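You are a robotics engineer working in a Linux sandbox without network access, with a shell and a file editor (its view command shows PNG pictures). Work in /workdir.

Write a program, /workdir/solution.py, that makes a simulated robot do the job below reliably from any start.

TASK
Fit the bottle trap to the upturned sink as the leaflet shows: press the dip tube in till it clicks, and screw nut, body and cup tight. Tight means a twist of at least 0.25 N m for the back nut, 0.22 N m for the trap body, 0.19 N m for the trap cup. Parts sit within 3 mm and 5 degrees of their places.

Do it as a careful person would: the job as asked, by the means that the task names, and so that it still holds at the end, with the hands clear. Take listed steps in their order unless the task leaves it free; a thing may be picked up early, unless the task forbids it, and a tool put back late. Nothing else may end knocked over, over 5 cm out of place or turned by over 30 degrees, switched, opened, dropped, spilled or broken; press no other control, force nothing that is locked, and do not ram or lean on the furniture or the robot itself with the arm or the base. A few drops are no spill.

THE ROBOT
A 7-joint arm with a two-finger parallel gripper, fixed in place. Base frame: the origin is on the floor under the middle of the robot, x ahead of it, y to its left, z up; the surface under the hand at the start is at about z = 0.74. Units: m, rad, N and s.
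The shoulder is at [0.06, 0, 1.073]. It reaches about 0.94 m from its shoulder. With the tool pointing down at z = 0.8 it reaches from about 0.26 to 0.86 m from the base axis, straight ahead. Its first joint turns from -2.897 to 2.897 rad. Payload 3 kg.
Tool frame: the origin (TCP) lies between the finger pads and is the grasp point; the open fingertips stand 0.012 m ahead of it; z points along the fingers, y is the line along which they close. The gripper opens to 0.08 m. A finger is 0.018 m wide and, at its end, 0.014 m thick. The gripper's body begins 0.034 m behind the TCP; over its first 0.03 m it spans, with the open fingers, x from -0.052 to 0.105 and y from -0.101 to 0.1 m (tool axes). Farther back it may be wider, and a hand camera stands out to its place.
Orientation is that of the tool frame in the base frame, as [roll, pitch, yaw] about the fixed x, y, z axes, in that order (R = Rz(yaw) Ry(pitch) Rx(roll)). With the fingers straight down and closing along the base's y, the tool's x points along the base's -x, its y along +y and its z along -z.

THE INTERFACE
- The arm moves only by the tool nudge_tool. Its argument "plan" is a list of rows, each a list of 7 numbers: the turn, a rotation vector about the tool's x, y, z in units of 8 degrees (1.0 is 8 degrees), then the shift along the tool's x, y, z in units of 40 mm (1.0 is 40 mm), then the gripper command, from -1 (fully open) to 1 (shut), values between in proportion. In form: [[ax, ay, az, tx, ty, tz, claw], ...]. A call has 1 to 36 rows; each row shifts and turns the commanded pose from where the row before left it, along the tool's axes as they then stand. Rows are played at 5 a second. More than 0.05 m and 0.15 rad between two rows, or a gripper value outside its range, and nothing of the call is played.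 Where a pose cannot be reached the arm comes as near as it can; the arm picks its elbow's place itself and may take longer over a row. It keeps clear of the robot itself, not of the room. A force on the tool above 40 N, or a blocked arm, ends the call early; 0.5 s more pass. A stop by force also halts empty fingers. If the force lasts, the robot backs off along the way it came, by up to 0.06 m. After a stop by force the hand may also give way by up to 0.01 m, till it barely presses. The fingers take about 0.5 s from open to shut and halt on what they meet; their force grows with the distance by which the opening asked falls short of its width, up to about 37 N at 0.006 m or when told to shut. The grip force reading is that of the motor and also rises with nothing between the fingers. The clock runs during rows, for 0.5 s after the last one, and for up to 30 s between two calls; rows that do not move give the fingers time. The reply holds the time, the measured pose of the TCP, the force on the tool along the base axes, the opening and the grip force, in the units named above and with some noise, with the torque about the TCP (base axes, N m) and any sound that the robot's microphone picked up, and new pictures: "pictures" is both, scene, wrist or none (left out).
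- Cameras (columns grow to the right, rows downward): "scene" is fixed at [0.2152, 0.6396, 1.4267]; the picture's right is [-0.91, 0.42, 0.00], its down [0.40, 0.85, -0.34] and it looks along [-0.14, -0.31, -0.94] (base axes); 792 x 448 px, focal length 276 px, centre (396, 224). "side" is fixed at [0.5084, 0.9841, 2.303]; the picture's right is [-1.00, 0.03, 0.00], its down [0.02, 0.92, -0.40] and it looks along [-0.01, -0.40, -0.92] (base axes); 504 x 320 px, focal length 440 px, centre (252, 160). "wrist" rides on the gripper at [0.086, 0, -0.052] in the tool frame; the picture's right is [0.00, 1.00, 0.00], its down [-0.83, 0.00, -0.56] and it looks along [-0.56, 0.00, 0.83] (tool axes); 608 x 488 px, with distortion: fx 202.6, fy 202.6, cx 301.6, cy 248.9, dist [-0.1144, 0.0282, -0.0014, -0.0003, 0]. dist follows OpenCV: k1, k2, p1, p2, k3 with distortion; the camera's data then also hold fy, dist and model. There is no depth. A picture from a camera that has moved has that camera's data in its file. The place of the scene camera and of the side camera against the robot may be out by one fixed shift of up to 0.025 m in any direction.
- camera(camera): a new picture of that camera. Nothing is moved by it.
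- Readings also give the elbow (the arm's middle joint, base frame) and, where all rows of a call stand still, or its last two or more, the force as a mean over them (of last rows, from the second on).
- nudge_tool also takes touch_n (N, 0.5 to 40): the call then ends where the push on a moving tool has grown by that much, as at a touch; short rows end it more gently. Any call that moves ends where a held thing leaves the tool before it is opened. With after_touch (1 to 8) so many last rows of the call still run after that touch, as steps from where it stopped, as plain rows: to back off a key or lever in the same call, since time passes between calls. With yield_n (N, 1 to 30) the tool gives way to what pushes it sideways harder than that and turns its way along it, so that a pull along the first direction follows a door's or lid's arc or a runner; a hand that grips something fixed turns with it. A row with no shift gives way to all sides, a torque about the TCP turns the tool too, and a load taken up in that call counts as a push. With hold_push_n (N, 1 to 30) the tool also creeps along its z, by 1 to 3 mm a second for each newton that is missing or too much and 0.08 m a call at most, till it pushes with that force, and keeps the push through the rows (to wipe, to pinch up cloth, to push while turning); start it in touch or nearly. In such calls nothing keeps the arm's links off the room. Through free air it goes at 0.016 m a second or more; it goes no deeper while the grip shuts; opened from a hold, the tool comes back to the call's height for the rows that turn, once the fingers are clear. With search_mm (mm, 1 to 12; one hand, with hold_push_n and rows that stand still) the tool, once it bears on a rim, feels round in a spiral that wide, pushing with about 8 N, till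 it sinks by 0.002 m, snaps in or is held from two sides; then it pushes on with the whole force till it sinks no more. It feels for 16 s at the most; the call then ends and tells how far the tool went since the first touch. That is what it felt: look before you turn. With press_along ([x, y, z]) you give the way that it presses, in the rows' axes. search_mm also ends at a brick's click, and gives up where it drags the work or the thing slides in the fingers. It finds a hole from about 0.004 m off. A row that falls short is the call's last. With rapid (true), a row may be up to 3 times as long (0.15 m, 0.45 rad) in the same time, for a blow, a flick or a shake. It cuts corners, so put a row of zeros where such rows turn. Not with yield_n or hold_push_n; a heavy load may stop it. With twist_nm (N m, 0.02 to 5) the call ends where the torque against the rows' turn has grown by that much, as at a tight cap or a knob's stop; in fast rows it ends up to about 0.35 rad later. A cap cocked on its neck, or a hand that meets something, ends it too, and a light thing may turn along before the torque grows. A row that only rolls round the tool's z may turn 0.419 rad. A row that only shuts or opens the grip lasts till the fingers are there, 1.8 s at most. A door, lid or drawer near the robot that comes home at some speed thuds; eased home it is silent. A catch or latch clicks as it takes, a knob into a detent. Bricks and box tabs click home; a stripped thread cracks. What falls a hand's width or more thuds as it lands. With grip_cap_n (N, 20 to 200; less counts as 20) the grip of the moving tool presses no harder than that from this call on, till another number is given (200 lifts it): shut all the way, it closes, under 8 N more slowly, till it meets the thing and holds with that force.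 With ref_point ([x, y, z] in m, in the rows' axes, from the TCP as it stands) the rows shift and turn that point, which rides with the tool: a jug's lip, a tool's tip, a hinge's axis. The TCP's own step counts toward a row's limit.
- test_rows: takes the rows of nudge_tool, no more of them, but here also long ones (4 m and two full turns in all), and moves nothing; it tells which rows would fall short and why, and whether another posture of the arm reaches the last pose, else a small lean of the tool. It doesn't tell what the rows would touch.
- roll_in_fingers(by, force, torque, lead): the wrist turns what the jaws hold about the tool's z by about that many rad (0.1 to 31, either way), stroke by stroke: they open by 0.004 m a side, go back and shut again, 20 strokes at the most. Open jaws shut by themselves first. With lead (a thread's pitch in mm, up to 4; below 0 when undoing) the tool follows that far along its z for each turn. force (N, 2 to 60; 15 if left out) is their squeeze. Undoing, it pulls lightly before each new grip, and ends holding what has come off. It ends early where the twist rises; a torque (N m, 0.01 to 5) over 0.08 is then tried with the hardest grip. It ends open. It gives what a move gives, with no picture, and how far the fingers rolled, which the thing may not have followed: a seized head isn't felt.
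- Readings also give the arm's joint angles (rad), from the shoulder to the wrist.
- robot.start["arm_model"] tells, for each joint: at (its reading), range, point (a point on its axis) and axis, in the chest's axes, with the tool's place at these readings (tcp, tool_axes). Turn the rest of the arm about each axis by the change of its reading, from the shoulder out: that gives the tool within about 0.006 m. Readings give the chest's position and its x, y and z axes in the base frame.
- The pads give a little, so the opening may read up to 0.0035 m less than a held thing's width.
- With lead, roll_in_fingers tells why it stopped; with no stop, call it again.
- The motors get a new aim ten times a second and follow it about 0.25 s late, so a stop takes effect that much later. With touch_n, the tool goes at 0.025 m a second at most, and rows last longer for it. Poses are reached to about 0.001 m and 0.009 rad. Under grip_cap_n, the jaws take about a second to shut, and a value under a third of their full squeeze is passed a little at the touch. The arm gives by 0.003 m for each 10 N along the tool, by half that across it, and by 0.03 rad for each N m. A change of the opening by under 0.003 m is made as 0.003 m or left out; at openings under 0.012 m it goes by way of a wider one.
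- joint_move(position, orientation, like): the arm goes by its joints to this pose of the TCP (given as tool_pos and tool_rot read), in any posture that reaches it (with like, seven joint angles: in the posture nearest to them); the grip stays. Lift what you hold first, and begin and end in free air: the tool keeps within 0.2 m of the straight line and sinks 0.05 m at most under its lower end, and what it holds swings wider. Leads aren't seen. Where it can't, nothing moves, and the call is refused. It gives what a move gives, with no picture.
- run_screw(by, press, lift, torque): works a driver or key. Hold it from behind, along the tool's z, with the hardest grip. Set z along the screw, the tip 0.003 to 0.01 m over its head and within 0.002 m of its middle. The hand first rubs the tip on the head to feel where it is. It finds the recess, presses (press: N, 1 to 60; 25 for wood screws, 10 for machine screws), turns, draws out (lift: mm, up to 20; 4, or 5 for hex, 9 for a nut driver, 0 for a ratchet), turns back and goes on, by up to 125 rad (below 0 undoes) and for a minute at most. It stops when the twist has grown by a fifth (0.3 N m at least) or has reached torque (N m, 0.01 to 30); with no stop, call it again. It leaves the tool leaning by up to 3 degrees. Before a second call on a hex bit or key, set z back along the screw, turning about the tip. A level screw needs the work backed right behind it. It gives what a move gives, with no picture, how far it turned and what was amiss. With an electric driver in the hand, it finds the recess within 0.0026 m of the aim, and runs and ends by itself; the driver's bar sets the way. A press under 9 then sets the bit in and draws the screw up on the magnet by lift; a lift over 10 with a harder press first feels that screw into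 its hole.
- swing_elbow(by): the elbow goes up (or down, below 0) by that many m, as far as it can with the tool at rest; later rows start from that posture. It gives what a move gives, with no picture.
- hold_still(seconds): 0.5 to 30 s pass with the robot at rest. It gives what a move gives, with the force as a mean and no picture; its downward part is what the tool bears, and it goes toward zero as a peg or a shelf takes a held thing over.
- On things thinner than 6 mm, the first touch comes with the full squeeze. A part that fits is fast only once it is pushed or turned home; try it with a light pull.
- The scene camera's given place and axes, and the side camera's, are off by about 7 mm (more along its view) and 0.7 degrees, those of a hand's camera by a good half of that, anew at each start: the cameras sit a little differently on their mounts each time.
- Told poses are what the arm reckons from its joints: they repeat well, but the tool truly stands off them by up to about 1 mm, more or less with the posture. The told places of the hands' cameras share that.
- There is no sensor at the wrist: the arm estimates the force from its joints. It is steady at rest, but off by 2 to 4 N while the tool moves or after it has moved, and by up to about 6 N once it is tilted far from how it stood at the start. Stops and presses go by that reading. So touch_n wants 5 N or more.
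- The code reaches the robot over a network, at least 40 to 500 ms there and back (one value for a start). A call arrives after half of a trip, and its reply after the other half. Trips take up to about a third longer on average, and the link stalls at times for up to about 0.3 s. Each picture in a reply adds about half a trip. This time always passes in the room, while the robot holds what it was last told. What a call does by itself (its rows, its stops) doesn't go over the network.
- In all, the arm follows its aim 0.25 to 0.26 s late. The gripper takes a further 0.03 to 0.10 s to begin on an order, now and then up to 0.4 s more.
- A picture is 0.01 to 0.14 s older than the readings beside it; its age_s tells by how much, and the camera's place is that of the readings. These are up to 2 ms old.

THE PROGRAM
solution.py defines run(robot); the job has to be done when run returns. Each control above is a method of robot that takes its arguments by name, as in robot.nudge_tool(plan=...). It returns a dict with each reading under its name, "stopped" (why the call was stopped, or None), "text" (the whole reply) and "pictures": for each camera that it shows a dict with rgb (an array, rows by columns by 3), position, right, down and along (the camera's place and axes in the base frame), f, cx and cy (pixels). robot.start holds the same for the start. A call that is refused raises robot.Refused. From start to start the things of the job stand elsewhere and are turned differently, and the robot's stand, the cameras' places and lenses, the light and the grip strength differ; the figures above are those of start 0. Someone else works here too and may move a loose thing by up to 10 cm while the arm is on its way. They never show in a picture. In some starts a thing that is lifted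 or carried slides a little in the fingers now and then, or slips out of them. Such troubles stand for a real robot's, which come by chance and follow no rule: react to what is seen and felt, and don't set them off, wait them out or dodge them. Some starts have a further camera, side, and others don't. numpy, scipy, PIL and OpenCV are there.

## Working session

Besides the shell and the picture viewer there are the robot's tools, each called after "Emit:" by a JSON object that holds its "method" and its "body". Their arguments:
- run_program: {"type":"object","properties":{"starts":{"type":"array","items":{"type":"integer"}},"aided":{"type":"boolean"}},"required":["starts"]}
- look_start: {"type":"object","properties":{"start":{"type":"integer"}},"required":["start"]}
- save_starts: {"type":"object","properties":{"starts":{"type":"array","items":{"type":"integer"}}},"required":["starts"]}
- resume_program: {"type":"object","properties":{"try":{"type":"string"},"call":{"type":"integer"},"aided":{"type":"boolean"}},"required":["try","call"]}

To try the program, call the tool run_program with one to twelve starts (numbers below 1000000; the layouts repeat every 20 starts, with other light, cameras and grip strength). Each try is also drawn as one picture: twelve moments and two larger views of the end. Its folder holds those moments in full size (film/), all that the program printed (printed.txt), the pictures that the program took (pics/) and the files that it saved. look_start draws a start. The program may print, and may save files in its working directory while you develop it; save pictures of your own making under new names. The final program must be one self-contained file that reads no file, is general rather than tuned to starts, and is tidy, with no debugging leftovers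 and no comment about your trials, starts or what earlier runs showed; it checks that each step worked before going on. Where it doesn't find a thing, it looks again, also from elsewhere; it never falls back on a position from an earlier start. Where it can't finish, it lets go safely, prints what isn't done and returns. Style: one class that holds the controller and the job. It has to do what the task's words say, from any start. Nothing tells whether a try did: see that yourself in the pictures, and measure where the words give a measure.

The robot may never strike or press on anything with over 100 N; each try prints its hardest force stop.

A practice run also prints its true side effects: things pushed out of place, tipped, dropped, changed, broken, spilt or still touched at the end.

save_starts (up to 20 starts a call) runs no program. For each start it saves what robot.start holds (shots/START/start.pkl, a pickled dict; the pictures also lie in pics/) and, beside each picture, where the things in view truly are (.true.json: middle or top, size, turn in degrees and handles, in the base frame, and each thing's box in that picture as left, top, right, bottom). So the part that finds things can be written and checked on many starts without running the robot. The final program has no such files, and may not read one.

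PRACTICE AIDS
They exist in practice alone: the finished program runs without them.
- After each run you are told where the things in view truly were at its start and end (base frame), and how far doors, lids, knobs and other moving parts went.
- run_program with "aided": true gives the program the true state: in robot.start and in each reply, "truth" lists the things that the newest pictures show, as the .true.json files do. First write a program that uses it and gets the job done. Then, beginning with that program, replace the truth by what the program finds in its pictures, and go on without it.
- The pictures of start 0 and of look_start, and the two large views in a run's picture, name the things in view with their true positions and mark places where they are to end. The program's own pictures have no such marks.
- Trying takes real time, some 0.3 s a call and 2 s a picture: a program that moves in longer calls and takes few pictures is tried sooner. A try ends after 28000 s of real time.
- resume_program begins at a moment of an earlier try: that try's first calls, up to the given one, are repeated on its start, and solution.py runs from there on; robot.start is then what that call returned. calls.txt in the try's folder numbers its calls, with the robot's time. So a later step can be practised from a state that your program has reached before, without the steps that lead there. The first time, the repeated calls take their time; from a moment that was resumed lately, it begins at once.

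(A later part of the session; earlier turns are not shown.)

View /workdir/dev/scene0.png

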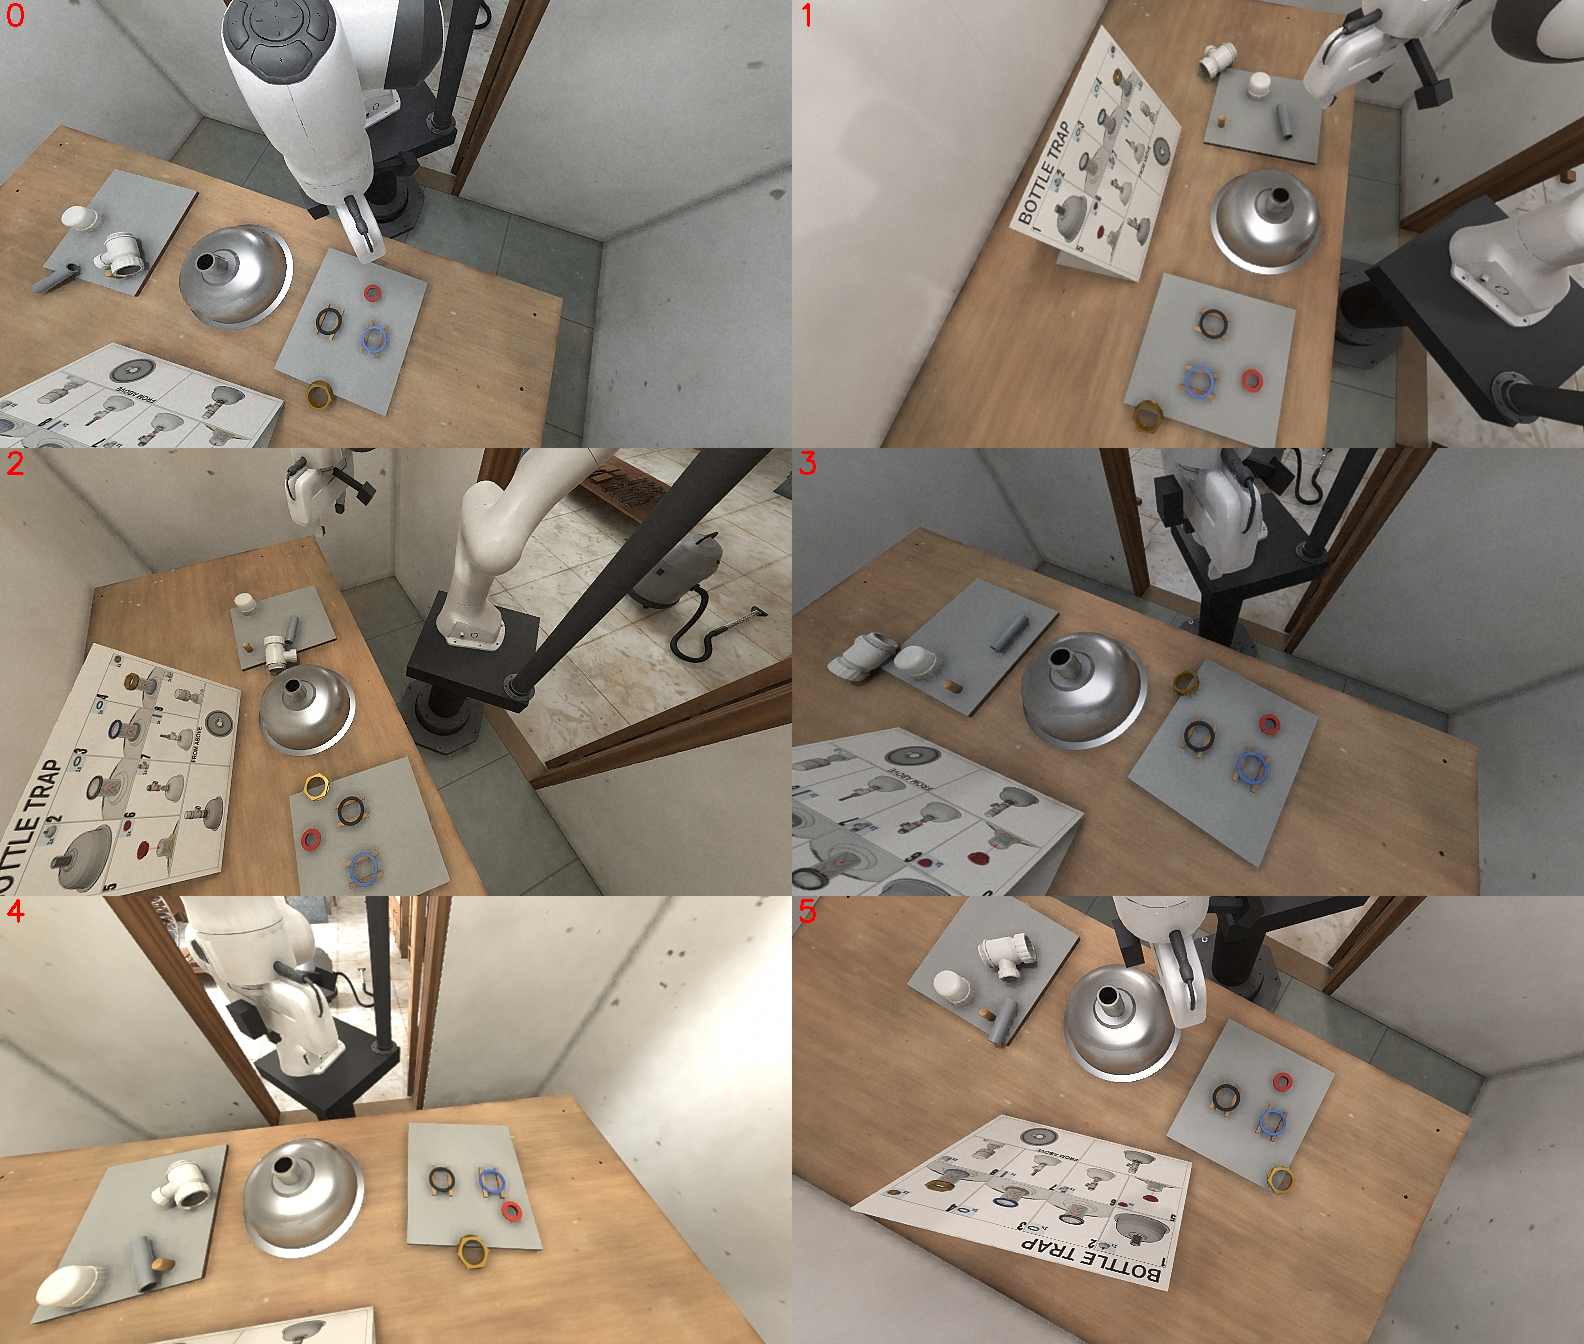

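View /workdir/dev/scene6.png

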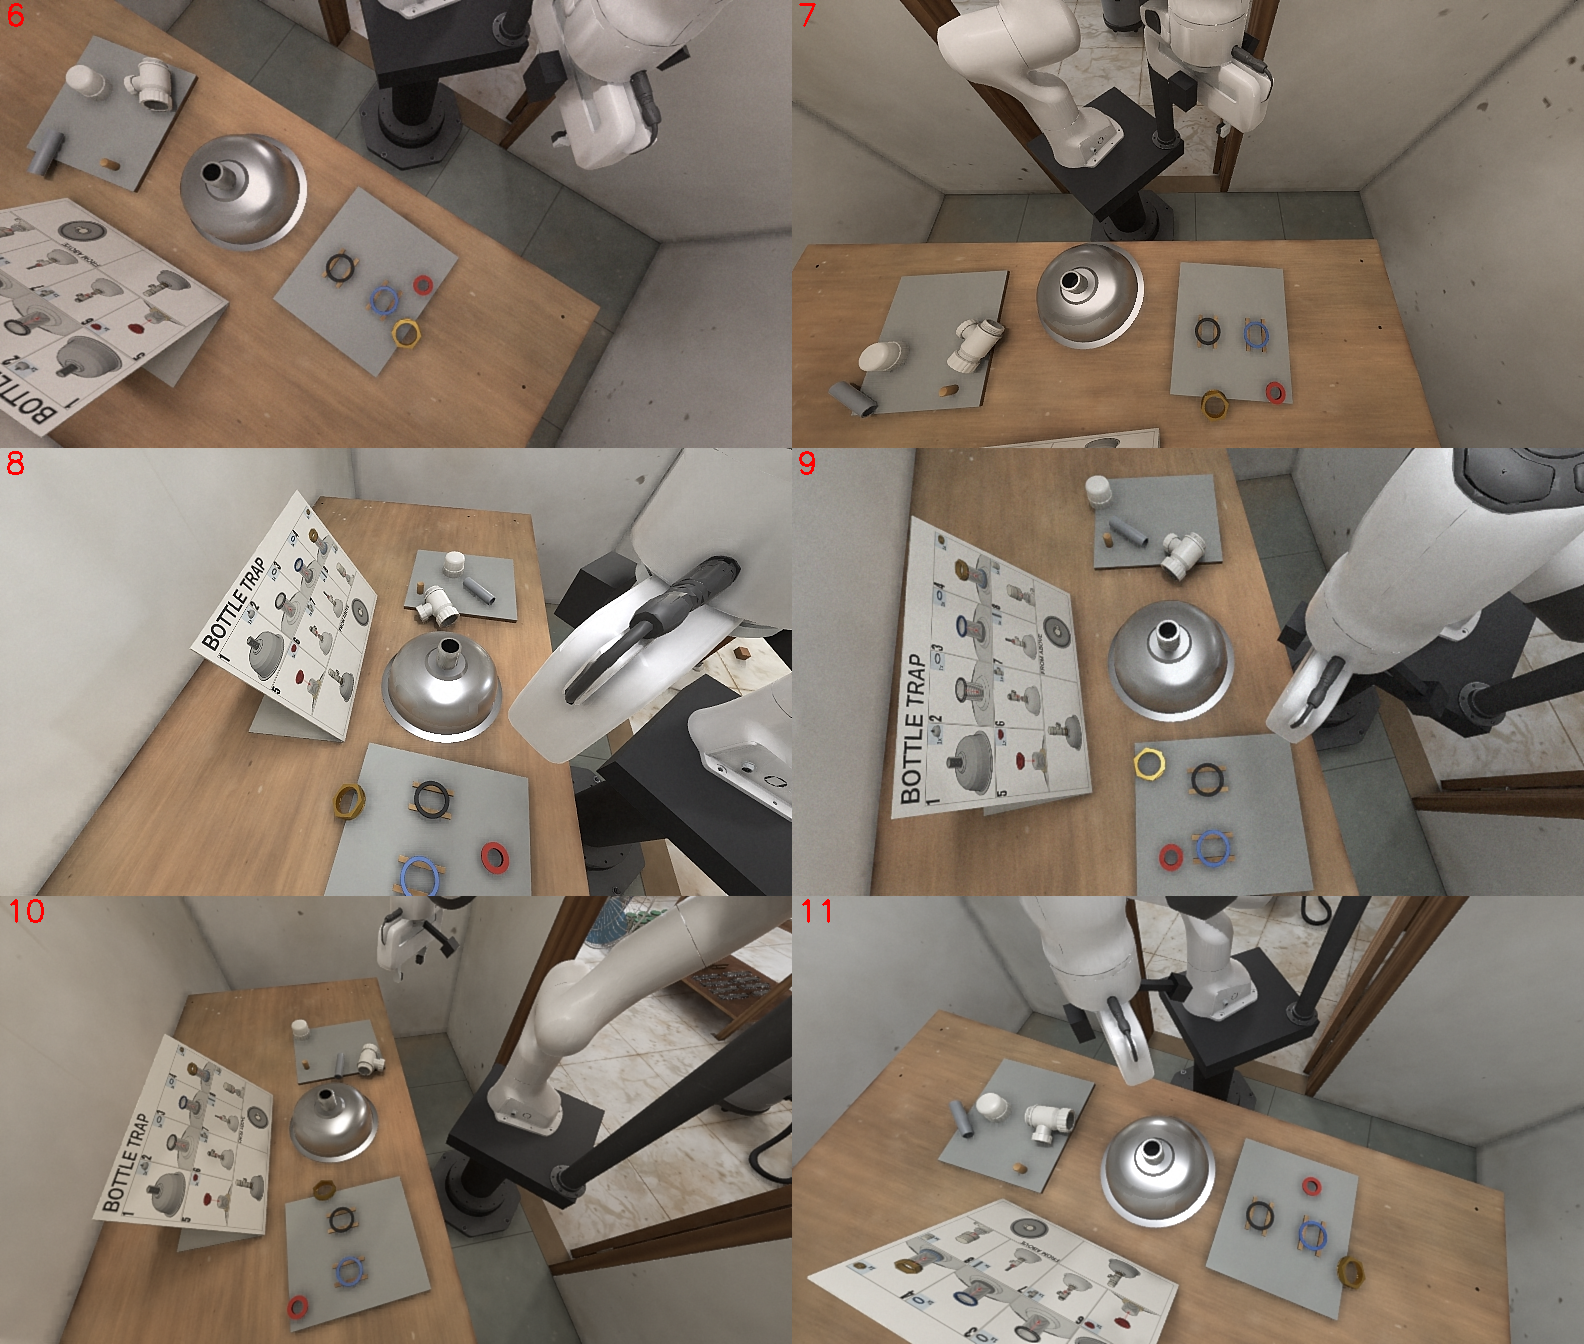

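View /workdir/dev/scene12.png

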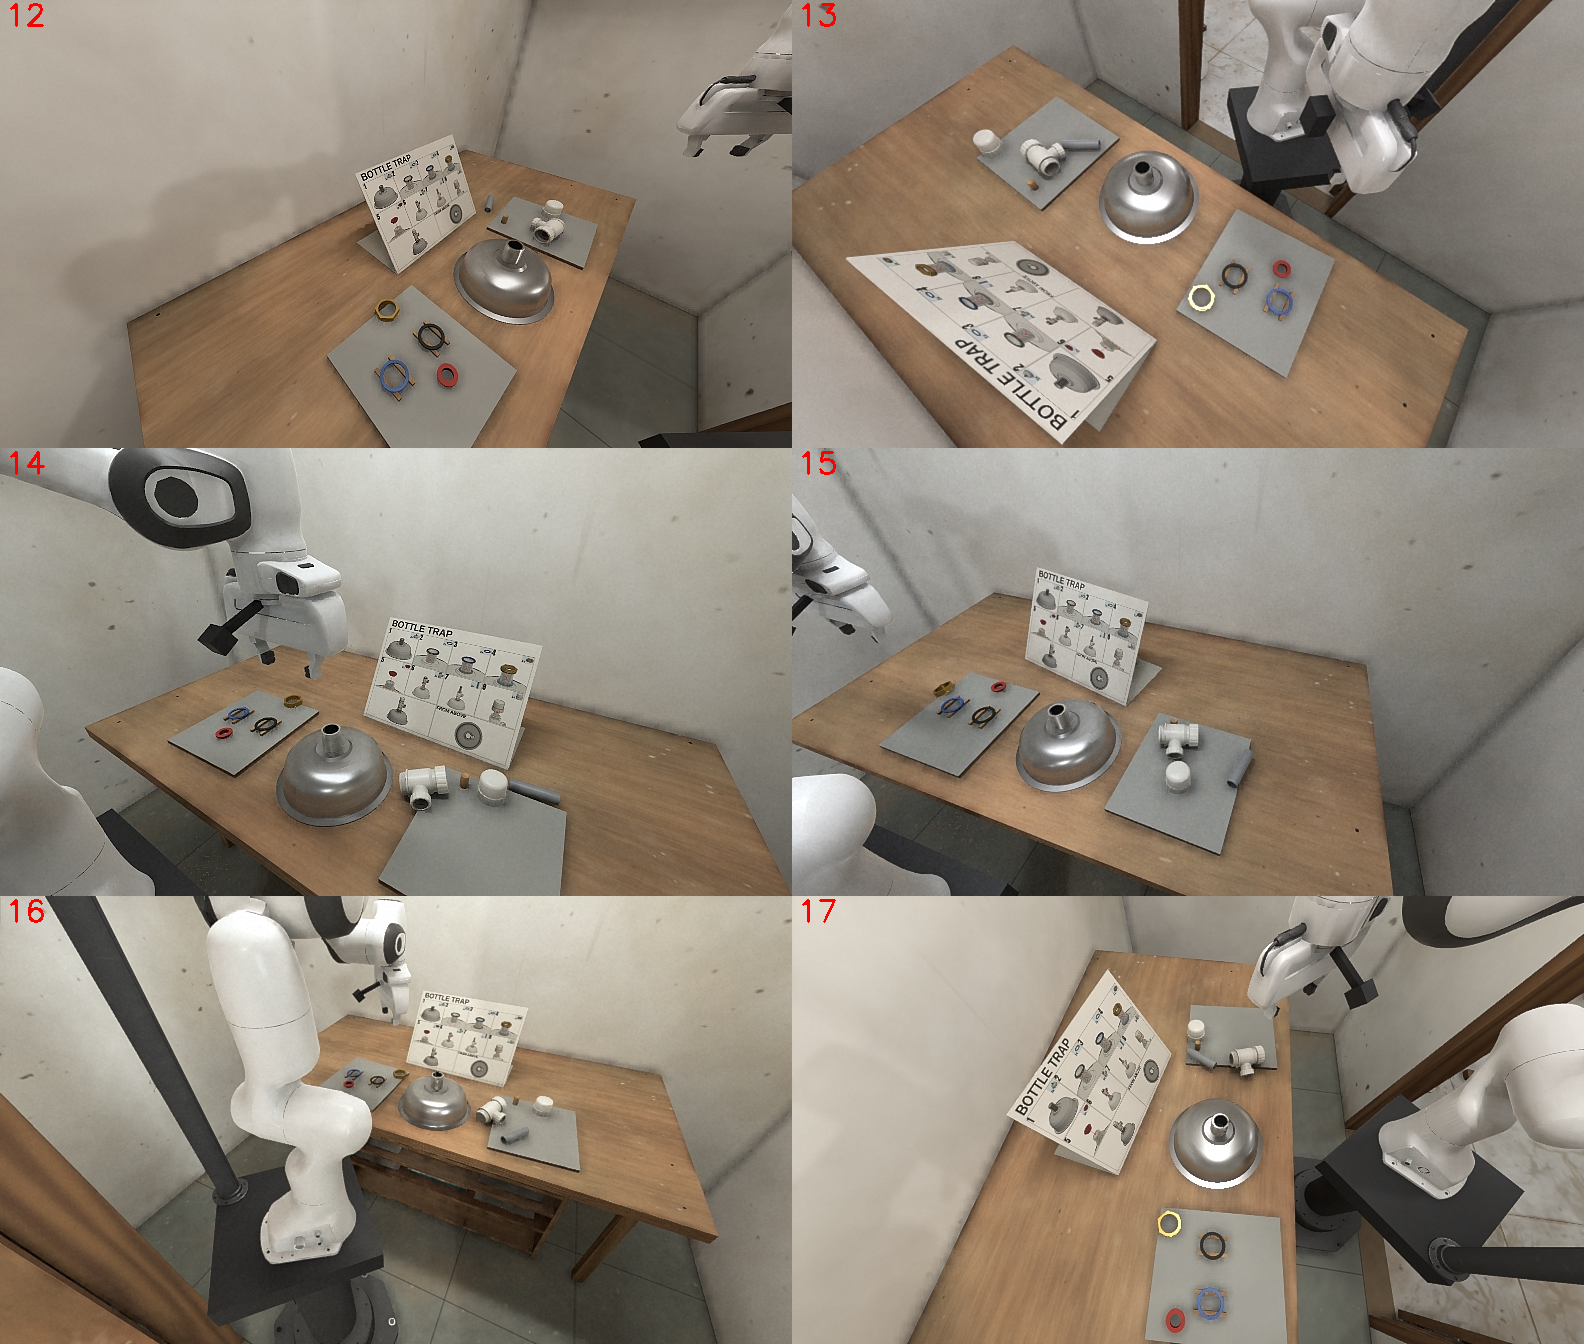

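```bash
cd /workdir; cat > dev/base.py <<'EOF'
import numpy as np, cv2, pickle, time, os
from scipy.spatial.transform import Rotation as Rot
np.set_printoptions(precision=4, suppress=True, linewidth=160)
def unit(v):
    v=np.asarray(v,float); return v/np.linalg.norm(v)
def frame(z,xhint):
    z=unit(z); x=np.asarray(xhint,float); x=unit(x-z*(x@z)); return np.column_stack([x,np.cross(z,x),z])
def rv(v): return Rot.from_rotvec(v).as_matrix()
class Base:
    def __init__(s,robot):
        s.robot=robot; s.r=robot.start; s.claw=-1.0; s.n=0; s.log=[]
        w=robot.start['pictures'].get('wrist') if robot.start.get('pictures') else None
        if w is not None:
            s.cam_p=s.R.T@(w['position']-s.p)
            s.cam_R=s.R.T@np.column_stack([w['right'],w['down'],w['along']])
        else:
            s.cam_p=np.array([0.086,0,-0.052]); s.cam_R=np.array([[0,1,0],[-0.827,0,-0.562],[-0.562,0,0.827]]).T
    @property
    def p(s): return np.array(s.r['tool_pos'])
    @property
    def R(s): return Rot.from_euler('xyz',s.r['tool_rot']).as_matrix()
    def call(s,name,show=False,**k):
        r=getattr(s.robot,name)(**k)
        if 'tool_pos' in r: s.r=r
        if show: print('>>',name,{a:b for a,b in k.items() if a!='plan'},'\n',r['text'])
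        return r
    def rows(s,p,R,step=0.04,turn=0.12,p0=None,R0=None):
        p0=s.p if p0 is None else p0; R0=s.R if R0 is None else R0
        w=Rot.from_matrix(R0.T@R).as_rotvec(); d=np.asarray(p)-p0
        n=int(max(1,np.ceil(np.linalg.norm(d)/step),np.ceil(np.linalg.norm(w)/turn)))
        return [list(w/n/np.radians(8))+list((R0@rv(w*i/n)).T@d/n/0.04)+[s.claw] for i in range(n)]
    def move(s,p,R=None,step=0.04,turn=0.12,show=False,**k):
        R=s.R if R is None else R
        rows=s.rows(p,R,step,turn)
        for i in range(0,len(rows),36):
            r=s.call('nudge_tool',show=show,plan=[[float(x) for x in q] for q in rows[i:i+36]],**k)
            if r['stopped']: print('stopped',r['stopped']); break
        return r
    def grip(s,opening,show=False,**k):
        s.claw=float(np.clip(1-2*opening/0.08,-1,1))
        return s.call('nudge_tool',show=show,plan=[[0,0,0,0,0,0,s.claw]],**k)
    def snap(s,name,cam='wrist'):
        r=s.robot.camera(camera=cam); pic=r['pictures'][cam]
        pickle.dump(dict(pic=pic,reading={k:v for k,v in s.r.items() if k!='pictures'},truth=r.get('truth')),open(name+'.pkl','wb'))
        cv2.imwrite(name+'.png',pic['rgb'][:,:,::-1])
        return r
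    def tool_for_cam(s,cpos,along,down):
        a=unit(along); d=np.asarray(down,float); d=unit(d-a*(d@a))
        Rc=np.column_stack([np.cross(d,a),d,a]); R=Rc@s.cam_R.T
        return np.asarray(cpos)-R@s.cam_p,R
EOF
cat > dev/e1.py <<'EOF'
def run(robot):
    b=Base(robot)
    print(os.getcwd(), [a for a in dir(robot) if not a.startswith('_')])
    print(b.cam_p,b.cam_R)
    c=np.array([0.648,0.561,0.873]); yaw=np.radians(-48)
    u=np.array([np.cos(yaw),np.sin(yaw),0]); f=np.array([-np.sin(yaw),np.cos(yaw),0]); Z=np.array([0,0,1.])
    up=unit(f*0.193+Z*0.265); n=np.cross(u,up)
    print(n)
    k=0
    for dist,a,h in [(0.26,0,0.06),(0.16,-0.12,0.12),(0.16,0,0.12),(0.16,0.12,0.12),(0.16,0.12,0.03),(0.16,0,0.03),(0.16,-0.12,0.03),(0.16,-0.08,-0.04),(0.16,0.08,-0.04)]:
        cp=c+u*a+up*h+n*dist
        p,R=b.tool_for_cam(cp,-n,up)
        print('target',p,R[:,2])
        r=b.move(p,R,show=(k==0))
        print(b.p-p,r['joint angles'])
        r=b.snap('leaf%d'%k); 
        if k==0: print(r['text'],r.keys())
        k+=1
EOF
cat dev/base.py dev/e1.py > solution.py
```

```text
(no output)
```

Emit:
{"method": "run_program", "body": {"starts": [11], "aided": true}}

```text
start 11: the program ran to its end; ended at 21 s after 18 calls; force stops 0; side effects: none; picture: runs/003_start11/film.png
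truly, at the start (base frame, m): upturned steel sink middle [0.383, 0.415, 0.807], turned -52.0 degrees; rubber seal middle [0.23, 0.605, 0.762], turned -45.0 degrees; plastic washer middle [0.152, 0.682, 0.762], turned -45.0 degrees; stepped gasket middle [0.098, 0.598, 0.757], turned -86.0 degrees; back nut middle [0.12, 0.77, 0.756], turned -79.0 degrees; trap body middle [0.573, 0.228, 0.777], turned 58.0 degrees; dip tube middle [0.761, 0.121, 0.764], turned -170.0 degrees; trap cup middle [0.68, 0.131, 0.778], turned -115.0 degrees; leaflet middle [0.648, 0.561, 0.873], turned -48.0 degrees; parts board middle [0.639, 0.171, 0.761], turned -41.0 degrees
truly, at the end (base frame, m): upturned steel sink middle [0.383, 0.415, 0.807], turned -52.0 degrees; rubber seal middle [0.23, 0.605, 0.762], turned -45.0 degrees; plastic washer middle [0.152, 0.682, 0.762], turned -45.0 degrees; stepped gasket middle [0.098, 0.598, 0.757], turned -86.0 degrees; back nut middle [0.12, 0.77, 0.756], turned -79.0 degrees; trap body middle [0.573, 0.228, 0.777], turned 58.0 degrees; dip tube middle [0.761, 0.121, 0.764], turned -170.0 degrees; trap cup middle [0.68, 0.131, 0.778], turned -115.0 degrees; leaflet middle [0.648, 0.561, 0.873], turned -48.0 degrees; parts board middle [0.639, 0.171, 0.761], turned -41.0 degrees
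/workdir/runs/003_start11 ['Refused', 'start']
[ 0.0867  0.0013 -0.0525] [[-0.0013 -0.8274 -0.5617]
 [ 1.     -0.0011 -0.0006]
 [-0.0002 -0.5617  0.8274]]
[-0.6007 -0.5409  0.5887]
target [0.5927 0.5096 1.0545] [ 0.2514  0.2261 -0.9411]
>> nudge_tool {} 
 clock: 2.3
tool_pos: [0.5929, 0.5092, 1.0545]
tool_rot: [-3.141, 0.346, -2.407]
wrist_force: [0.9, -3.5, 0.4]
ft_torque: [0.26, 0.18, 0.27]
opening: 0.08
grip_force: 0.1
joint angles: [0.73, 0.429, 0.04, 1.628, -0.04, 0.74, 0.052]
elbow: [0.2117, 0.1402, 1.3259]
joints allow a turn about the tool's z of: [2.443, -4.014]
chest position: [-0.0, -0.0, 1.073]
chest axes: [[1.0, 0.0, 0.0001], [0.0, 1.0, 0.0001], [-0.0001, -0.0001, 1.0]]
[ 0.0002 -0.0004  0.    ] [0.73, 0.429, 0.04, 1.628, -0.04, 0.74, 0.052]
taken dict_keys(['stopped', 'text', 'taken', 'truth', 'pictures'])
target [0.5987 0.6765 1.0441] [ 0.2514  0.2261 -0.9411]
[-0.0007 -0.0083  0.0001] [0.895, 1.114, 0.033, 0.483, -0.094, 1.206, 0.192]
target [0.679  0.5873 1.0441] [ 0.2514  0.2261 -0.9411]
[0.0004 0.0009 0.0006] [0.738, 0.997, 0.054, 0.698, -0.061, 1.103, 0.047]
target [0.7593 0.4981 1.0441] [ 0.2514  0.2261 -0.9411]
[-0.0007 -0.0003 -0.0001] [0.585, 1.066, 0.075, 0.576, -0.021, 1.157, -0.126]
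target [0.72   0.4627 0.9714] [ 0.2514  0.2261 -0.9411]
[ 0.001  -0.0003  0.0002] [0.545, 0.759, 0.082, 1.306, -0.014, 0.737, -0.129]
target [0.6397 0.5519 0.9714] [ 0.2514  0.2261 -0.9411]
[ 0.      0.0005 -0.0005] [0.716, 0.735, 0.063, 1.349, -0.075, 0.716, 0.072]
target [0.5594 0.641  0.9714] [ 0.2514  0.2261 -0.9411]
[ 0.0012 -0.0003 -0.0002] [0.892, 0.791, 0.037, 1.246, -0.14, 0.777, 0.265]
target [0.5555 0.5837 0.9148] [ 0.2514  0.2261 -0.9411]
[-0.0011  0.0007 -0.0005] [0.853, 0.695, 0.021, 1.571, -0.106, 0.534, 0.208]
target [0.6626 0.4648 0.9148] [ 0.2514  0.2261 -0.9411]
[-0.0001  0.0003 -0.0003] [0.585, 0.682, 0.082, 1.597, -0.033, 0.52, -0.07]
```

```bash
cd /workdir; ls runs/003_start11 runs/003_start11/*/ | head -80; cat runs/003_start11/calls.txt | head; python3 -c "
import cv2,numpy as np
for k in range(9):
    im=cv2.imread(f'runs/003_start11/leaf{k}.png')[::-1,::-1]
    cv2.imwrite(f'dev/leaf{k}.png',cv2.resize(im,None,fx=2.5,fy=2.5,interpolation=cv2.INTER_CUBIC))
"
```

```text
runs/003_start11:
calls.txt
film
film.png
leaf0.pkl
leaf0.png
leaf1.pkl
leaf1.png
leaf2.pkl
leaf2.png
leaf3.pkl
leaf3.png
leaf4.pkl
leaf4.png
leaf5.pkl
leaf5.png
leaf6.pkl
leaf6.png
leaf7.pkl
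leaf7.png
leaf8.pkl
leaf8.png
pics
printed.txt
solution.py

runs/003_start11/film/:
00_0s.png
01_0s.png
02_7s.png
03_7s.png
04_7s.png
05_12s.png
06_12s.png
07_18s.png
08_18s.png
09_18s.png
10_21s.png
11_21s.png

runs/003_start11/pics/:
000_scene.json
000_scene.png
000_side.json
000_side.png
000_wrist.json
000_wrist.png
002_wrist.json
002_wrist.png
004_wrist.json
004_wrist.png
007_wrist.json
007_wrist.png
009_wrist.json
009_wrist.png
011_wrist.json
011_wrist.png
014_wrist.json
014_wrist.png
016_wrist.json
016_wrist.png
019_wrist.json
019_wrist.png
021_wrist.json
021_wrist.png
1 2.3 s nudge_tool
2 2.5 s camera
3 4.6 s nudge_tool
4 4.9 s camera
5 7.2 s nudge_tool
6 7.5 s camera
7 9.4 s nudge_tool
8 9.7 s camera
9 12.2 s nudge_tool
10 12.4 s camera
```

View /workdir/dev/leaf5.png

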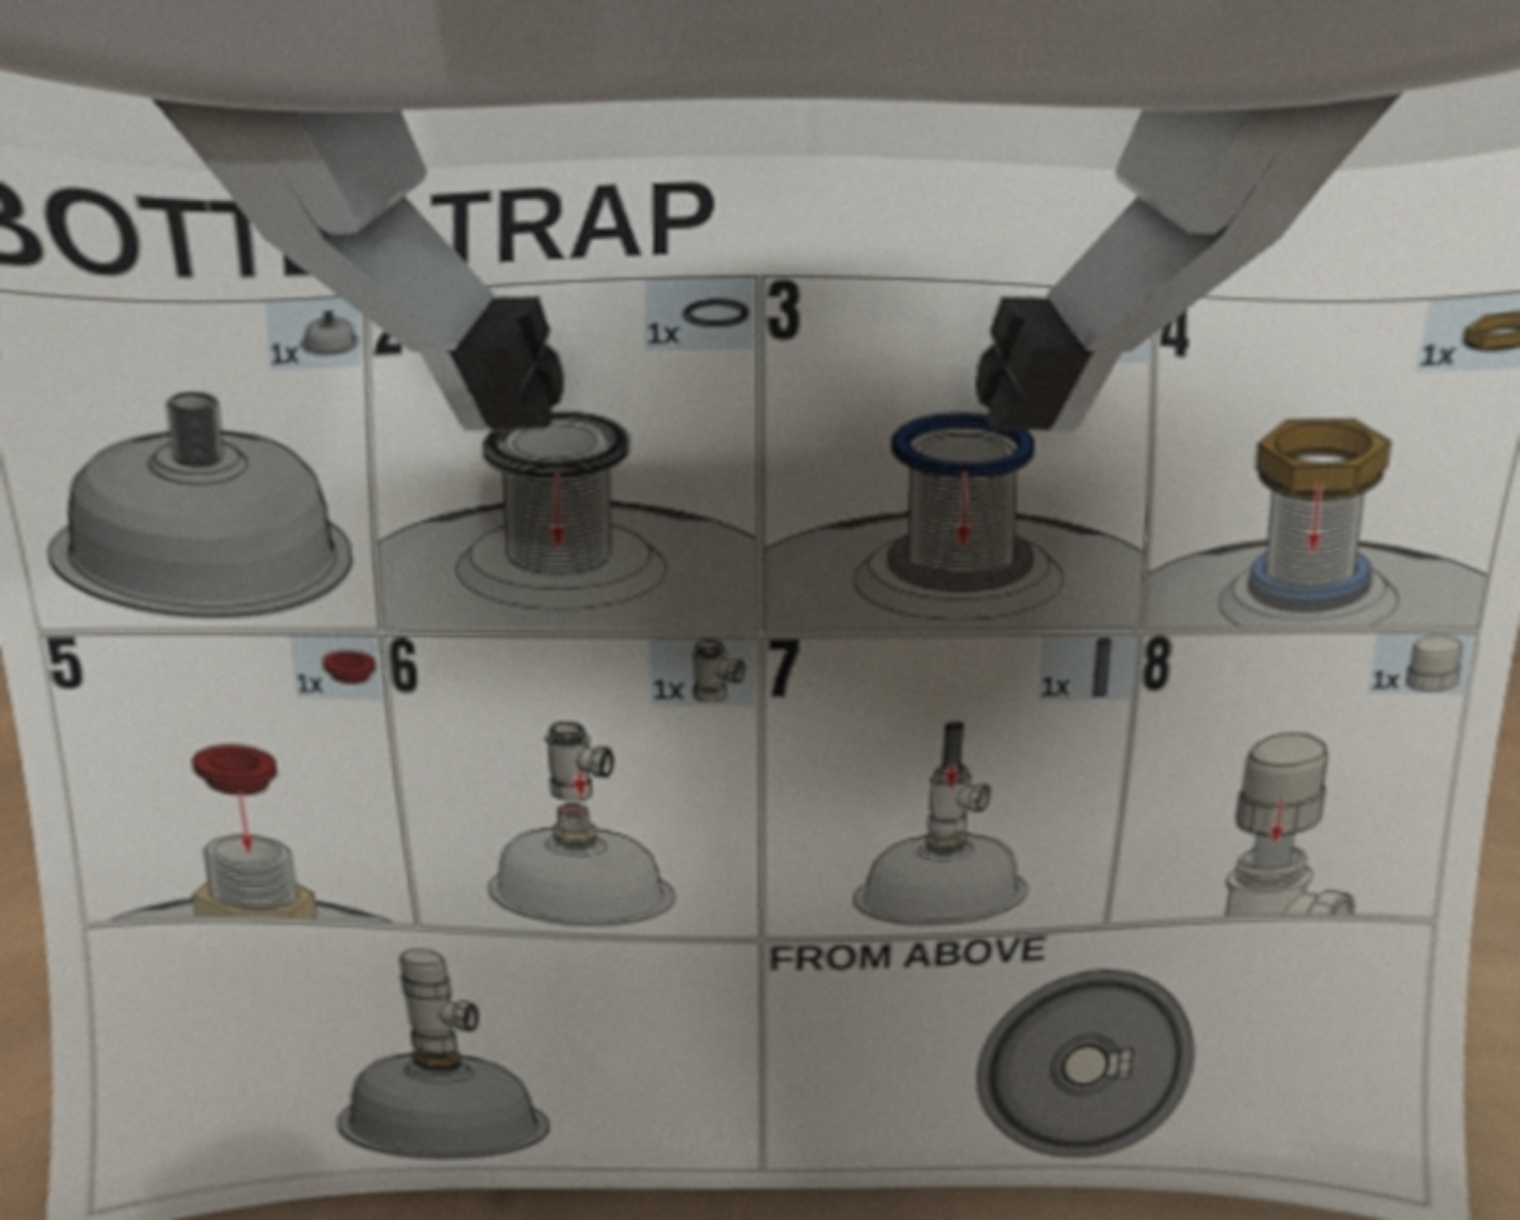

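```bash
cd /workdir; python3 -c "
import pickle,numpy as np,cv2
ims=[]
for s in range(20):
    d=pickle.load(open(f'shots/{s}/start.pkl','rb'))
    w=d['pictures']['wrist']
    im=w['rgb'][:400,:,::-1].copy()
    from scipy.spatial.transform import Rotation as Rot
    R=Rot.from_euler('xyz',d['tool_rot']).as_matrix()
    print(s,np.round(R.T@(w['position']-d['tool_pos']),4),np.round(R.T@w['along'],4),w['f'],w['cx'],w['cy'],w['dist'], round(cv2.Laplacian(cv2.cvtColor(im,cv2.COLOR_BGR2GRAY),cv2.CV_32F).std(),1))
    cv2.putText(im,str(s),(5,25),0,1,(0,0,255),2)
    ims.append(im)
cv2.imwrite('dev/wrist0.png',np.vstack([np.hstack(ims[i:i+3]) for i in (0,3,6)]))
cv2.imwrite('dev/wrist1.png',np.vstack([np.hstack(ims[i:i+3]) for i in (9,12,15)]))
"
```

```text
0 [ 0.0856 -0.0004 -0.0525] [-0.5619 -0.      0.8272] 202.6 301.6 248.9 [-0.1144  0.0282 -0.0014 -0.0003  0.    ] 4.8
1 [ 0.0867 -0.001  -0.0523] [-0.5614  0.0015  0.8275] 202.6 301.6 248.9 [-0.1144  0.0282 -0.0014 -0.0003  0.    ] 6.0
2 [ 0.0855  0.0002 -0.0524] [-0.5628 -0.0018  0.8265] 202.6 301.6 248.9 [-0.1144  0.0282 -0.0014 -0.0003  0.    ] 8.7
3 [ 0.0867 -0.0011 -0.0523] [-5.633e-01  1.000e-04  8.263e-01] 202.6 301.6 248.9 [-0.1144  0.0282 -0.0014 -0.0003  0.    ] 6.9
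4 [ 0.0862  0.0007 -0.0521] [-0.5618  0.0009  0.8272] 202.6 301.6 248.9 [-0.1144  0.0282 -0.0014 -0.0003  0.    ] 16.0
5 [ 0.0864 -0.0012 -0.0523] [-5.622e-01 -4.000e-04  8.270e-01] 202.6 301.6 248.9 [-0.1144  0.0282 -0.0014 -0.0003  0.    ] 11.9
6 [ 0.0871 -0.0005 -0.052 ] [-0.561  -0.0011  0.8278] 202.6 301.6 248.9 [-0.1144  0.0282 -0.0014 -0.0003  0.    ] 10.5
7 [ 0.0871  0.0008 -0.0522] [-5.619e-01 -4.000e-04  8.272e-01] 202.6 301.6 248.9 [-0.1144  0.0282 -0.0014 -0.0003  0.    ] 11.8
8 [ 0.0871 -0.0004 -0.0522] [-5.623e-01  3.000e-04  8.269e-01] 202.6 301.6 248.9 [-0.1144  0.0282 -0.0014 -0.0003  0.    ] 9.2
9 [ 0.084   0.     -0.0509] [-5.636e-01 -5.000e-04  8.260e-01] 202.6 301.6 248.9 [-0.1144  0.0282 -0.0014 -0.0003  0.    ] 6.1
10 [ 0.0866 -0.0007 -0.0523] [-5.632e-01 -3.000e-04  8.264e-01] 202.6 301.6 248.9 [-0.1144  0.0282 -0.0014 -0.0003  0.    ] 4.7
11 [ 0.0867  0.0013 -0.0525] [-5.617e-01 -6.000e-04  8.274e-01] 202.6 301.6 248.9 [-0.1144  0.0282 -0.0014 -0.0003  0.    ] 8.5
12 [ 0.0857 -0.0011 -0.0522] [-0.5617 -0.0012  0.8274] 202.6 301.6 248.9 [-0.1144  0.0282 -0.0014 -0.0003  0.    ] 10.0
13 [ 0.085   0.0002 -0.0522] [-5.629e-01  3.000e-04  8.265e-01] 202.6 301.6 248.9 [-0.1144  0.0282 -0.0014 -0.0003  0.    ] 10.3
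14 [ 0.0858  0.0007 -0.0524] [-5.617e-01 -3.000e-04  8.274e-01] 202.6 301.6 248.9 [-0.1144  0.0282 -0.0014 -0.0003  0.    ] 8.0
15 [ 0.0878  0.0005 -0.0525] [-5.620e-01 -6.000e-04  8.271e-01] 202.6 301.6 248.9 [-0.1144  0.0282 -0.0014 -0.0003  0.    ] 5.8
16 [ 0.0874 -0.001  -0.0523] [-0.5634 -0.001   0.8261] 202.6 301.6 248.9 [-0.1144  0.0282 -0.0014 -0.0003  0.    ] 10.7
17 [ 0.0852 -0.     -0.0522] [-5.633e-01  2.000e-04  8.262e-01] 202.6 301.6 248.9 [-0.1144  0.0282 -0.0014 -0.0003  0.    ] 14.2
18 [ 0.0857  0.0005 -0.0522] [-5.618e-01  3.000e-04  8.273e-01] 202.6 301.6 248.9 [-0.1144  0.0282 -0.0014 -0.0003  0.    ] 7.9
19 [ 0.0854 -0.0002 -0.0523] [-0.5626 -0.0009  0.8267] 202.6 301.6 248.9 [-0.1144  0.0282 -0.0014 -0.0003  0.    ] 10.4
```

View /workdir/dev/wrist0.png

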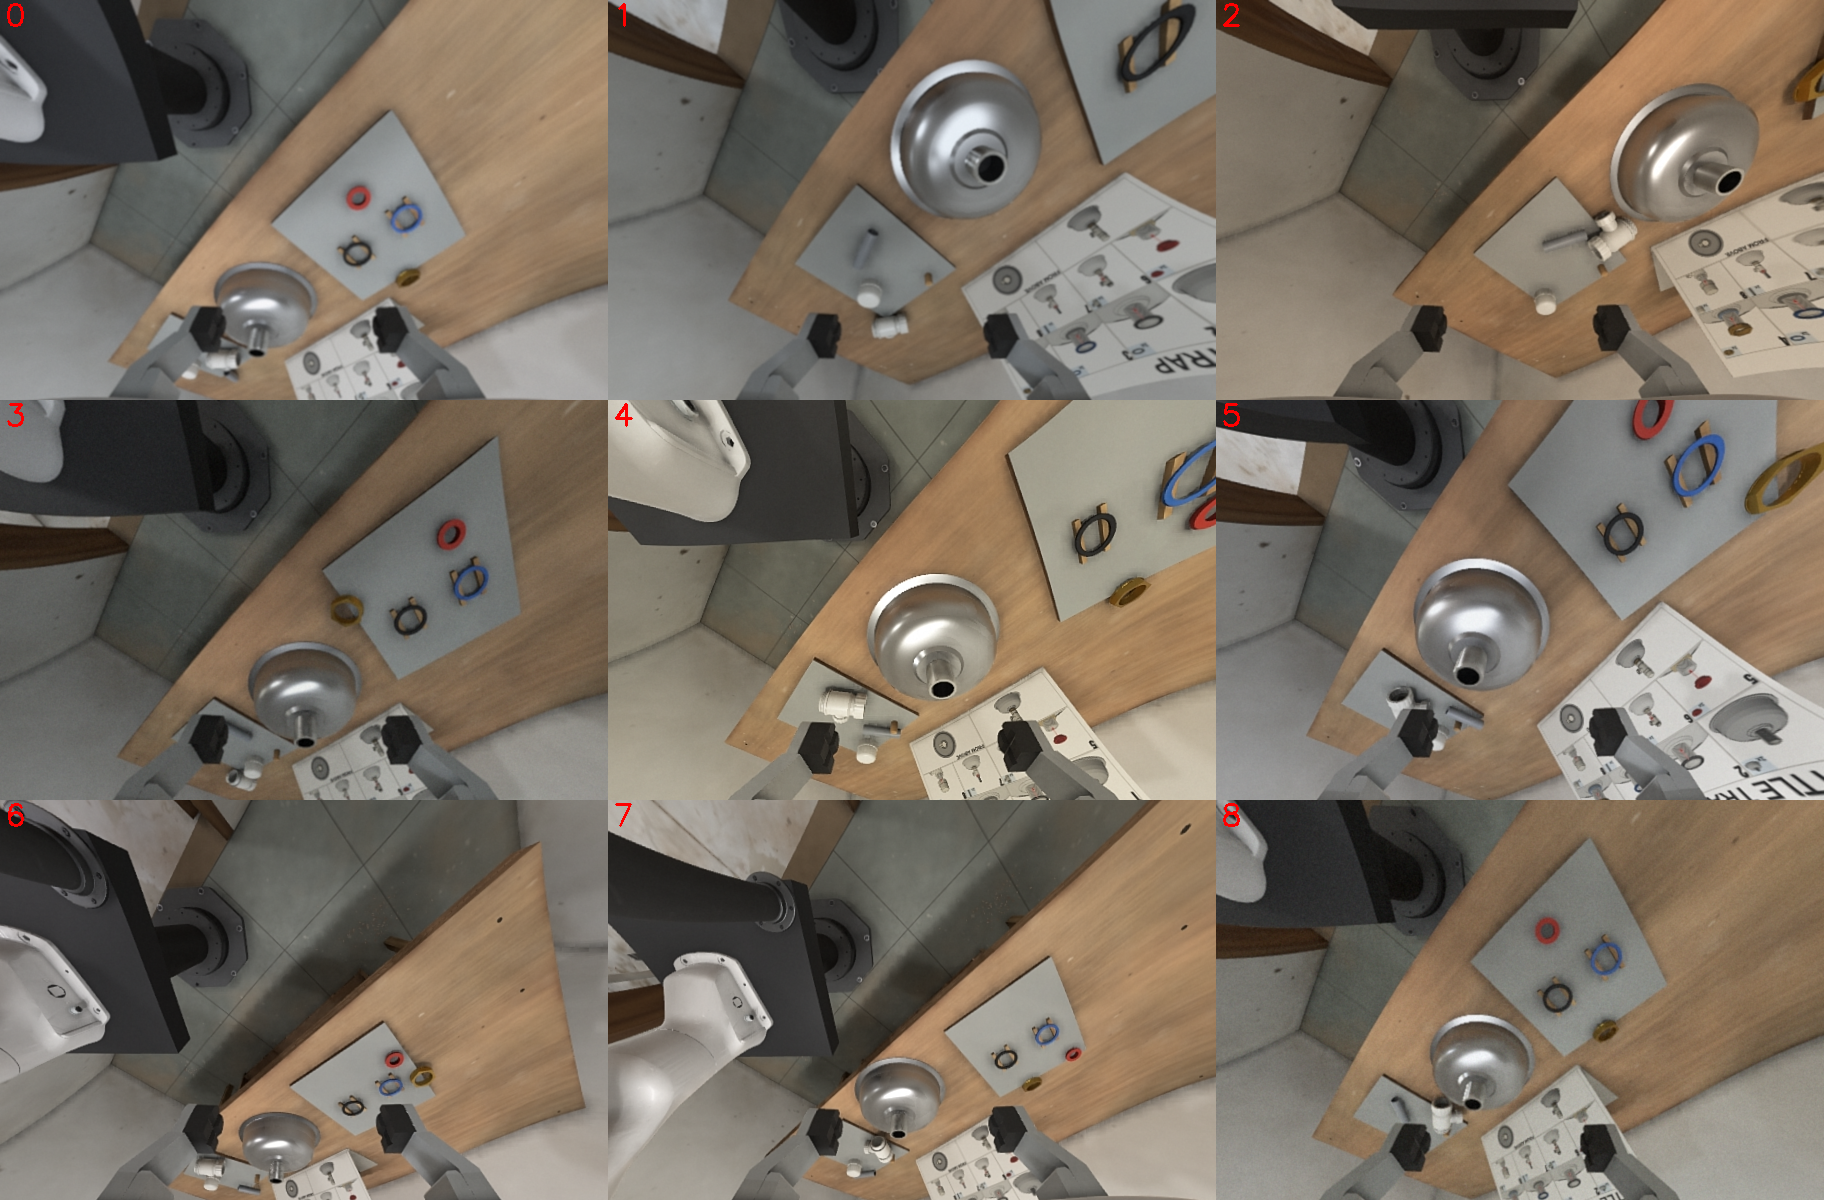

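```bash
cd /workdir; cat > dev/e2.py <<'EOF'
def run(robot):
    b=Base(robot)
    Z=np.array([0,0,1.])
    things={'sink':([0.347,0.353,0.85],0.05),'body':([0.501,0.156,0.777],0.05),'tube':([0.613,0.233,0.765],0.05),'cup':([0.692,0.185,0.778],0.05),
     'seal':([0.149,0.583,0.762],0.03),'washer':([0.086,0.674,0.762],0.03),'gasket':([0.122,0.733,0.757],0.03),'nut':([0.236,0.702,0.756],0.035)}
    for name,(c,h) in things.items():
        c=np.array(c); az=np.arctan2(c[1],c[0])
        first=True
        for k,(dy,elev) in enumerate([(0,75),(0,35),(-80,40),(-160,50),(80,40),(130,45)]):
            a=az+np.radians(dy); d=np.array([np.cos(a),np.sin(a),0]); e=np.radians(elev)
            al=d*np.cos(e)-Z*np.sin(e)
            dist=0.11 if name not in('sink',) else 0.12
            # tool down, camera placed along the wanted ray
            R=frame(-Z,-d)
            cp=c-al*dist
            p=cp-R@b.cam_p
            if p[2]<c[2]+h:
                # tilt fingers up
                for t in np.radians(np.arange(0,60,5)):
                    R=frame(-Z*np.cos(t)+d*np.sin(t),-d*np.cos(t)-Z*np.sin(t)); p=cp-R@b.cam_p
                    if p[2]>=c[2]+h: break
                p[2]=max(p[2],c[2]+h)
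            up=b.p.copy(); up[2]=max(up[2],0.96 if first or name=='sink' else 0.9)
            b.move(up); 
            try:
                b.call('joint_move',position=[p[0],p[1],max(up[2],p[2])],orientation=list(Rot.from_matrix(R).as_euler('xyz')),show=first and name=='sink')
            except robot.Refused as ex:
                print(name,k,'refused',ex); continue
            first=False
            r=b.move(p,R)
            print(name,k,b.p-p,r['joint angles'])
            b.snap('%s%d'%(name,k))
EOF
cat dev/base.py dev/e2.py > solution.py
```

```text
(no output)
```

Emit:
{"method": "run_program", "body": {"starts": [4], "aided": true}}

```text
start 4: the program ran to its end; ended at 321 s after 192 calls; force stops 0; side effects: none; picture: runs/004_start4/film.png
truly, at the start (base frame, m): upturned steel sink middle [0.347, 0.353, 0.807], turned 55.0 degrees; rubber seal middle [0.149, 0.583, 0.762], turned -55.0 degrees; plastic washer middle [0.086, 0.674, 0.762], turned -55.0 degrees; stepped gasket middle [0.122, 0.733, 0.757], turned 123.0 degrees; back nut middle [0.236, 0.702, 0.756], turned -76.0 degrees; trap body middle [0.501, 0.156, 0.777], turned -10.0 degrees; dip tube middle [0.613, 0.233, 0.765], turned -11.0 degrees; trap cup middle [0.692, 0.185, 0.778], turned -53.0 degrees; parts board middle [0.105, 0.62, 0.75], turned -55.0 degrees
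truly, at the end (base frame, m): upturned steel sink middle [0.347, 0.353, 0.807], turned 55.0 degrees; rubber seal middle [0.149, 0.583, 0.762], turned -55.0 degrees; plastic washer middle [0.086, 0.674, 0.762], turned -55.0 degrees; stepped gasket middle [0.122, 0.733, 0.757], turned 123.0 degrees; back nut middle [0.236, 0.702, 0.756], turned -76.0 degrees; trap body middle [0.501, 0.156, 0.777], turned -10.0 degrees; dip tube middle [0.606, 0.171, 0.764], turned -11.0 degrees; trap cup middle [0.692, 0.185, 0.778], turned -53.0 degrees; parts board middle [0.105, 0.62, 0.75], turned -55.0 degrees; leaflet middle [0.627, 0.523, 0.873], turned -45.0 degrees
0.0006 -0.0002] [0.653, 0.881, -0.476, 1.468, 0.463, 0.902, -0.223]
cup 1 [ 0.0003  0.0003 -0.0004] [0.712, 0.681, -0.358, 1.96, 0.908, 0.162, -0.649]
cup 2 [ 0.0001  0.0001 -0.0002] [1.248, 1.129, -1.075, 1.754, 0.813, 0.84, 1.056]
cup 3 [0.0002 0.0009 0.0001] [0.621, 0.74, -0.389, 1.634, 0.208, 1.073, -3.58]
cup 4 [ 0.0015 -0.0005  0.0004] [0.602, 0.714, -0.405, 1.747, 0.859, 0.848, -1.993]
cup 5 [0.     0.     0.0002] [0.216, 0.719, 0.037, 1.606, 0.272, 1.065, -2.443]
seal 0 [-0.0003  0.0003 -0.0003] [1.986, 0.787, -0.634, 1.789, 0.637, 0.782, -0.291]
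seal 1 [-0.0005 -0.0001  0.0006] [1.583, 0.559, -0.131, 2.196, 0.222, 0.138, -0.052]
seal 2 [ 0.0007 -0.0001 -0.0002] [2.063, 0.693, -0.614, 2.049, 0.401, 0.539, 1.293]
seal 3 [0.0007 0.0001 0.0005] [1.33, 0.543, 0.077, 2.11, -0.091, 0.494, -3.337]
seal 4 [ 0.0005 -0.0008 -0.0002] [1.663, 0.586, -0.237, 2.044, 0.585, 0.55, -1.756]
seal 5 [ 0.0002  0.0002 -0.0005] [1.393, 0.569, 0.035, 2.042, 0.101, 0.581, -2.246]
washer 0 [ 0.0003 -0.001  -0.0002] [1.864, 0.955, -0.457, 1.37, 0.469, 0.925, -0.155]
washer 1 [-0.0001 -0.0002 -0.0004] [1.696, 0.728, -0.157, 1.866, 0.211, 0.3, -0.045]
washer 2 [ 0.0001  0.0002 -0.0003] [2.089, 0.89, -0.613, 1.684, 0.438, 0.721, 1.281]
washer 3 [-0.      0.0002 -0.0003] [1.323, 0.742, 0.22, 1.754, -0.246, 0.672, -3.253]
washer 4 [0.0011 0.0004 0.0004] [1.606, 0.761, -0.094, 1.698, 0.374, 0.672, -1.597]
washer 5 [-0.0004 -0.0008  0.0012] [1.213, 0.803, 0.367, 1.667, -0.274, 0.78, -2.026]
gasket 0 [-0.0005  0.0005 -0.0005] [1.587, 1.201, -0.218, 0.84, 0.229, 1.115, -0.003]
gasket 1 [ 0.0003 -0.0008 -0.0008] [1.564, 0.876, -0.086, 1.578, 0.093, 0.431, 0.031]
gasket 2 [-0.0001  0.0004  0.0003] [2.03, 1.136, -0.747, 1.323, 0.63, 0.935, 1.232]
gasket 3 [-0.0014  0.0005  0.0001] [1.576, 0.909, -0.117, 1.433, 0.131, 0.808, -3.487]
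gasket 4 [0.0005 0.0008 0.0009] [1.686, 0.974, -0.291, 1.346, 0.536, 0.866, -1.634]
gasket 5 [-0.0006  0.0003  0.0001] [1.489, 0.956, -0.002, 1.319, 0.096, 0.916, -2.244]
nut 0 [ 0.     -0.0001 -0.0007] [1.511, 1.147, -0.353, 0.974, 0.367, 1.075, -0.065]
nut 1 [ 0.0004 -0.0008  0.0003] [1.426, 0.848, -0.108, 1.635, 0.127, 0.405, 0.01]
nut 2 [ 0.0005  0.0003 -0.0001] [1.979, 1.154, -0.855, 1.403, 0.654, 0.913, 1.23]
nut 3 [-0.0008 -0.0006 -0.0002] [0.726, 1.124, 0.846, 1.386, -0.883, 1.127, -2.995]
nut 4 [-0.0003 -0.0002 -0.0004] [1.005, 0.93, 0.37, 1.466, -0.052, 0.74, -1.379]
nut 5 [-0.0001  0.0009 -0.    ] [0.864, 1.056, 0.634, 1.332, -0.48, 1.026, -1.984]
```

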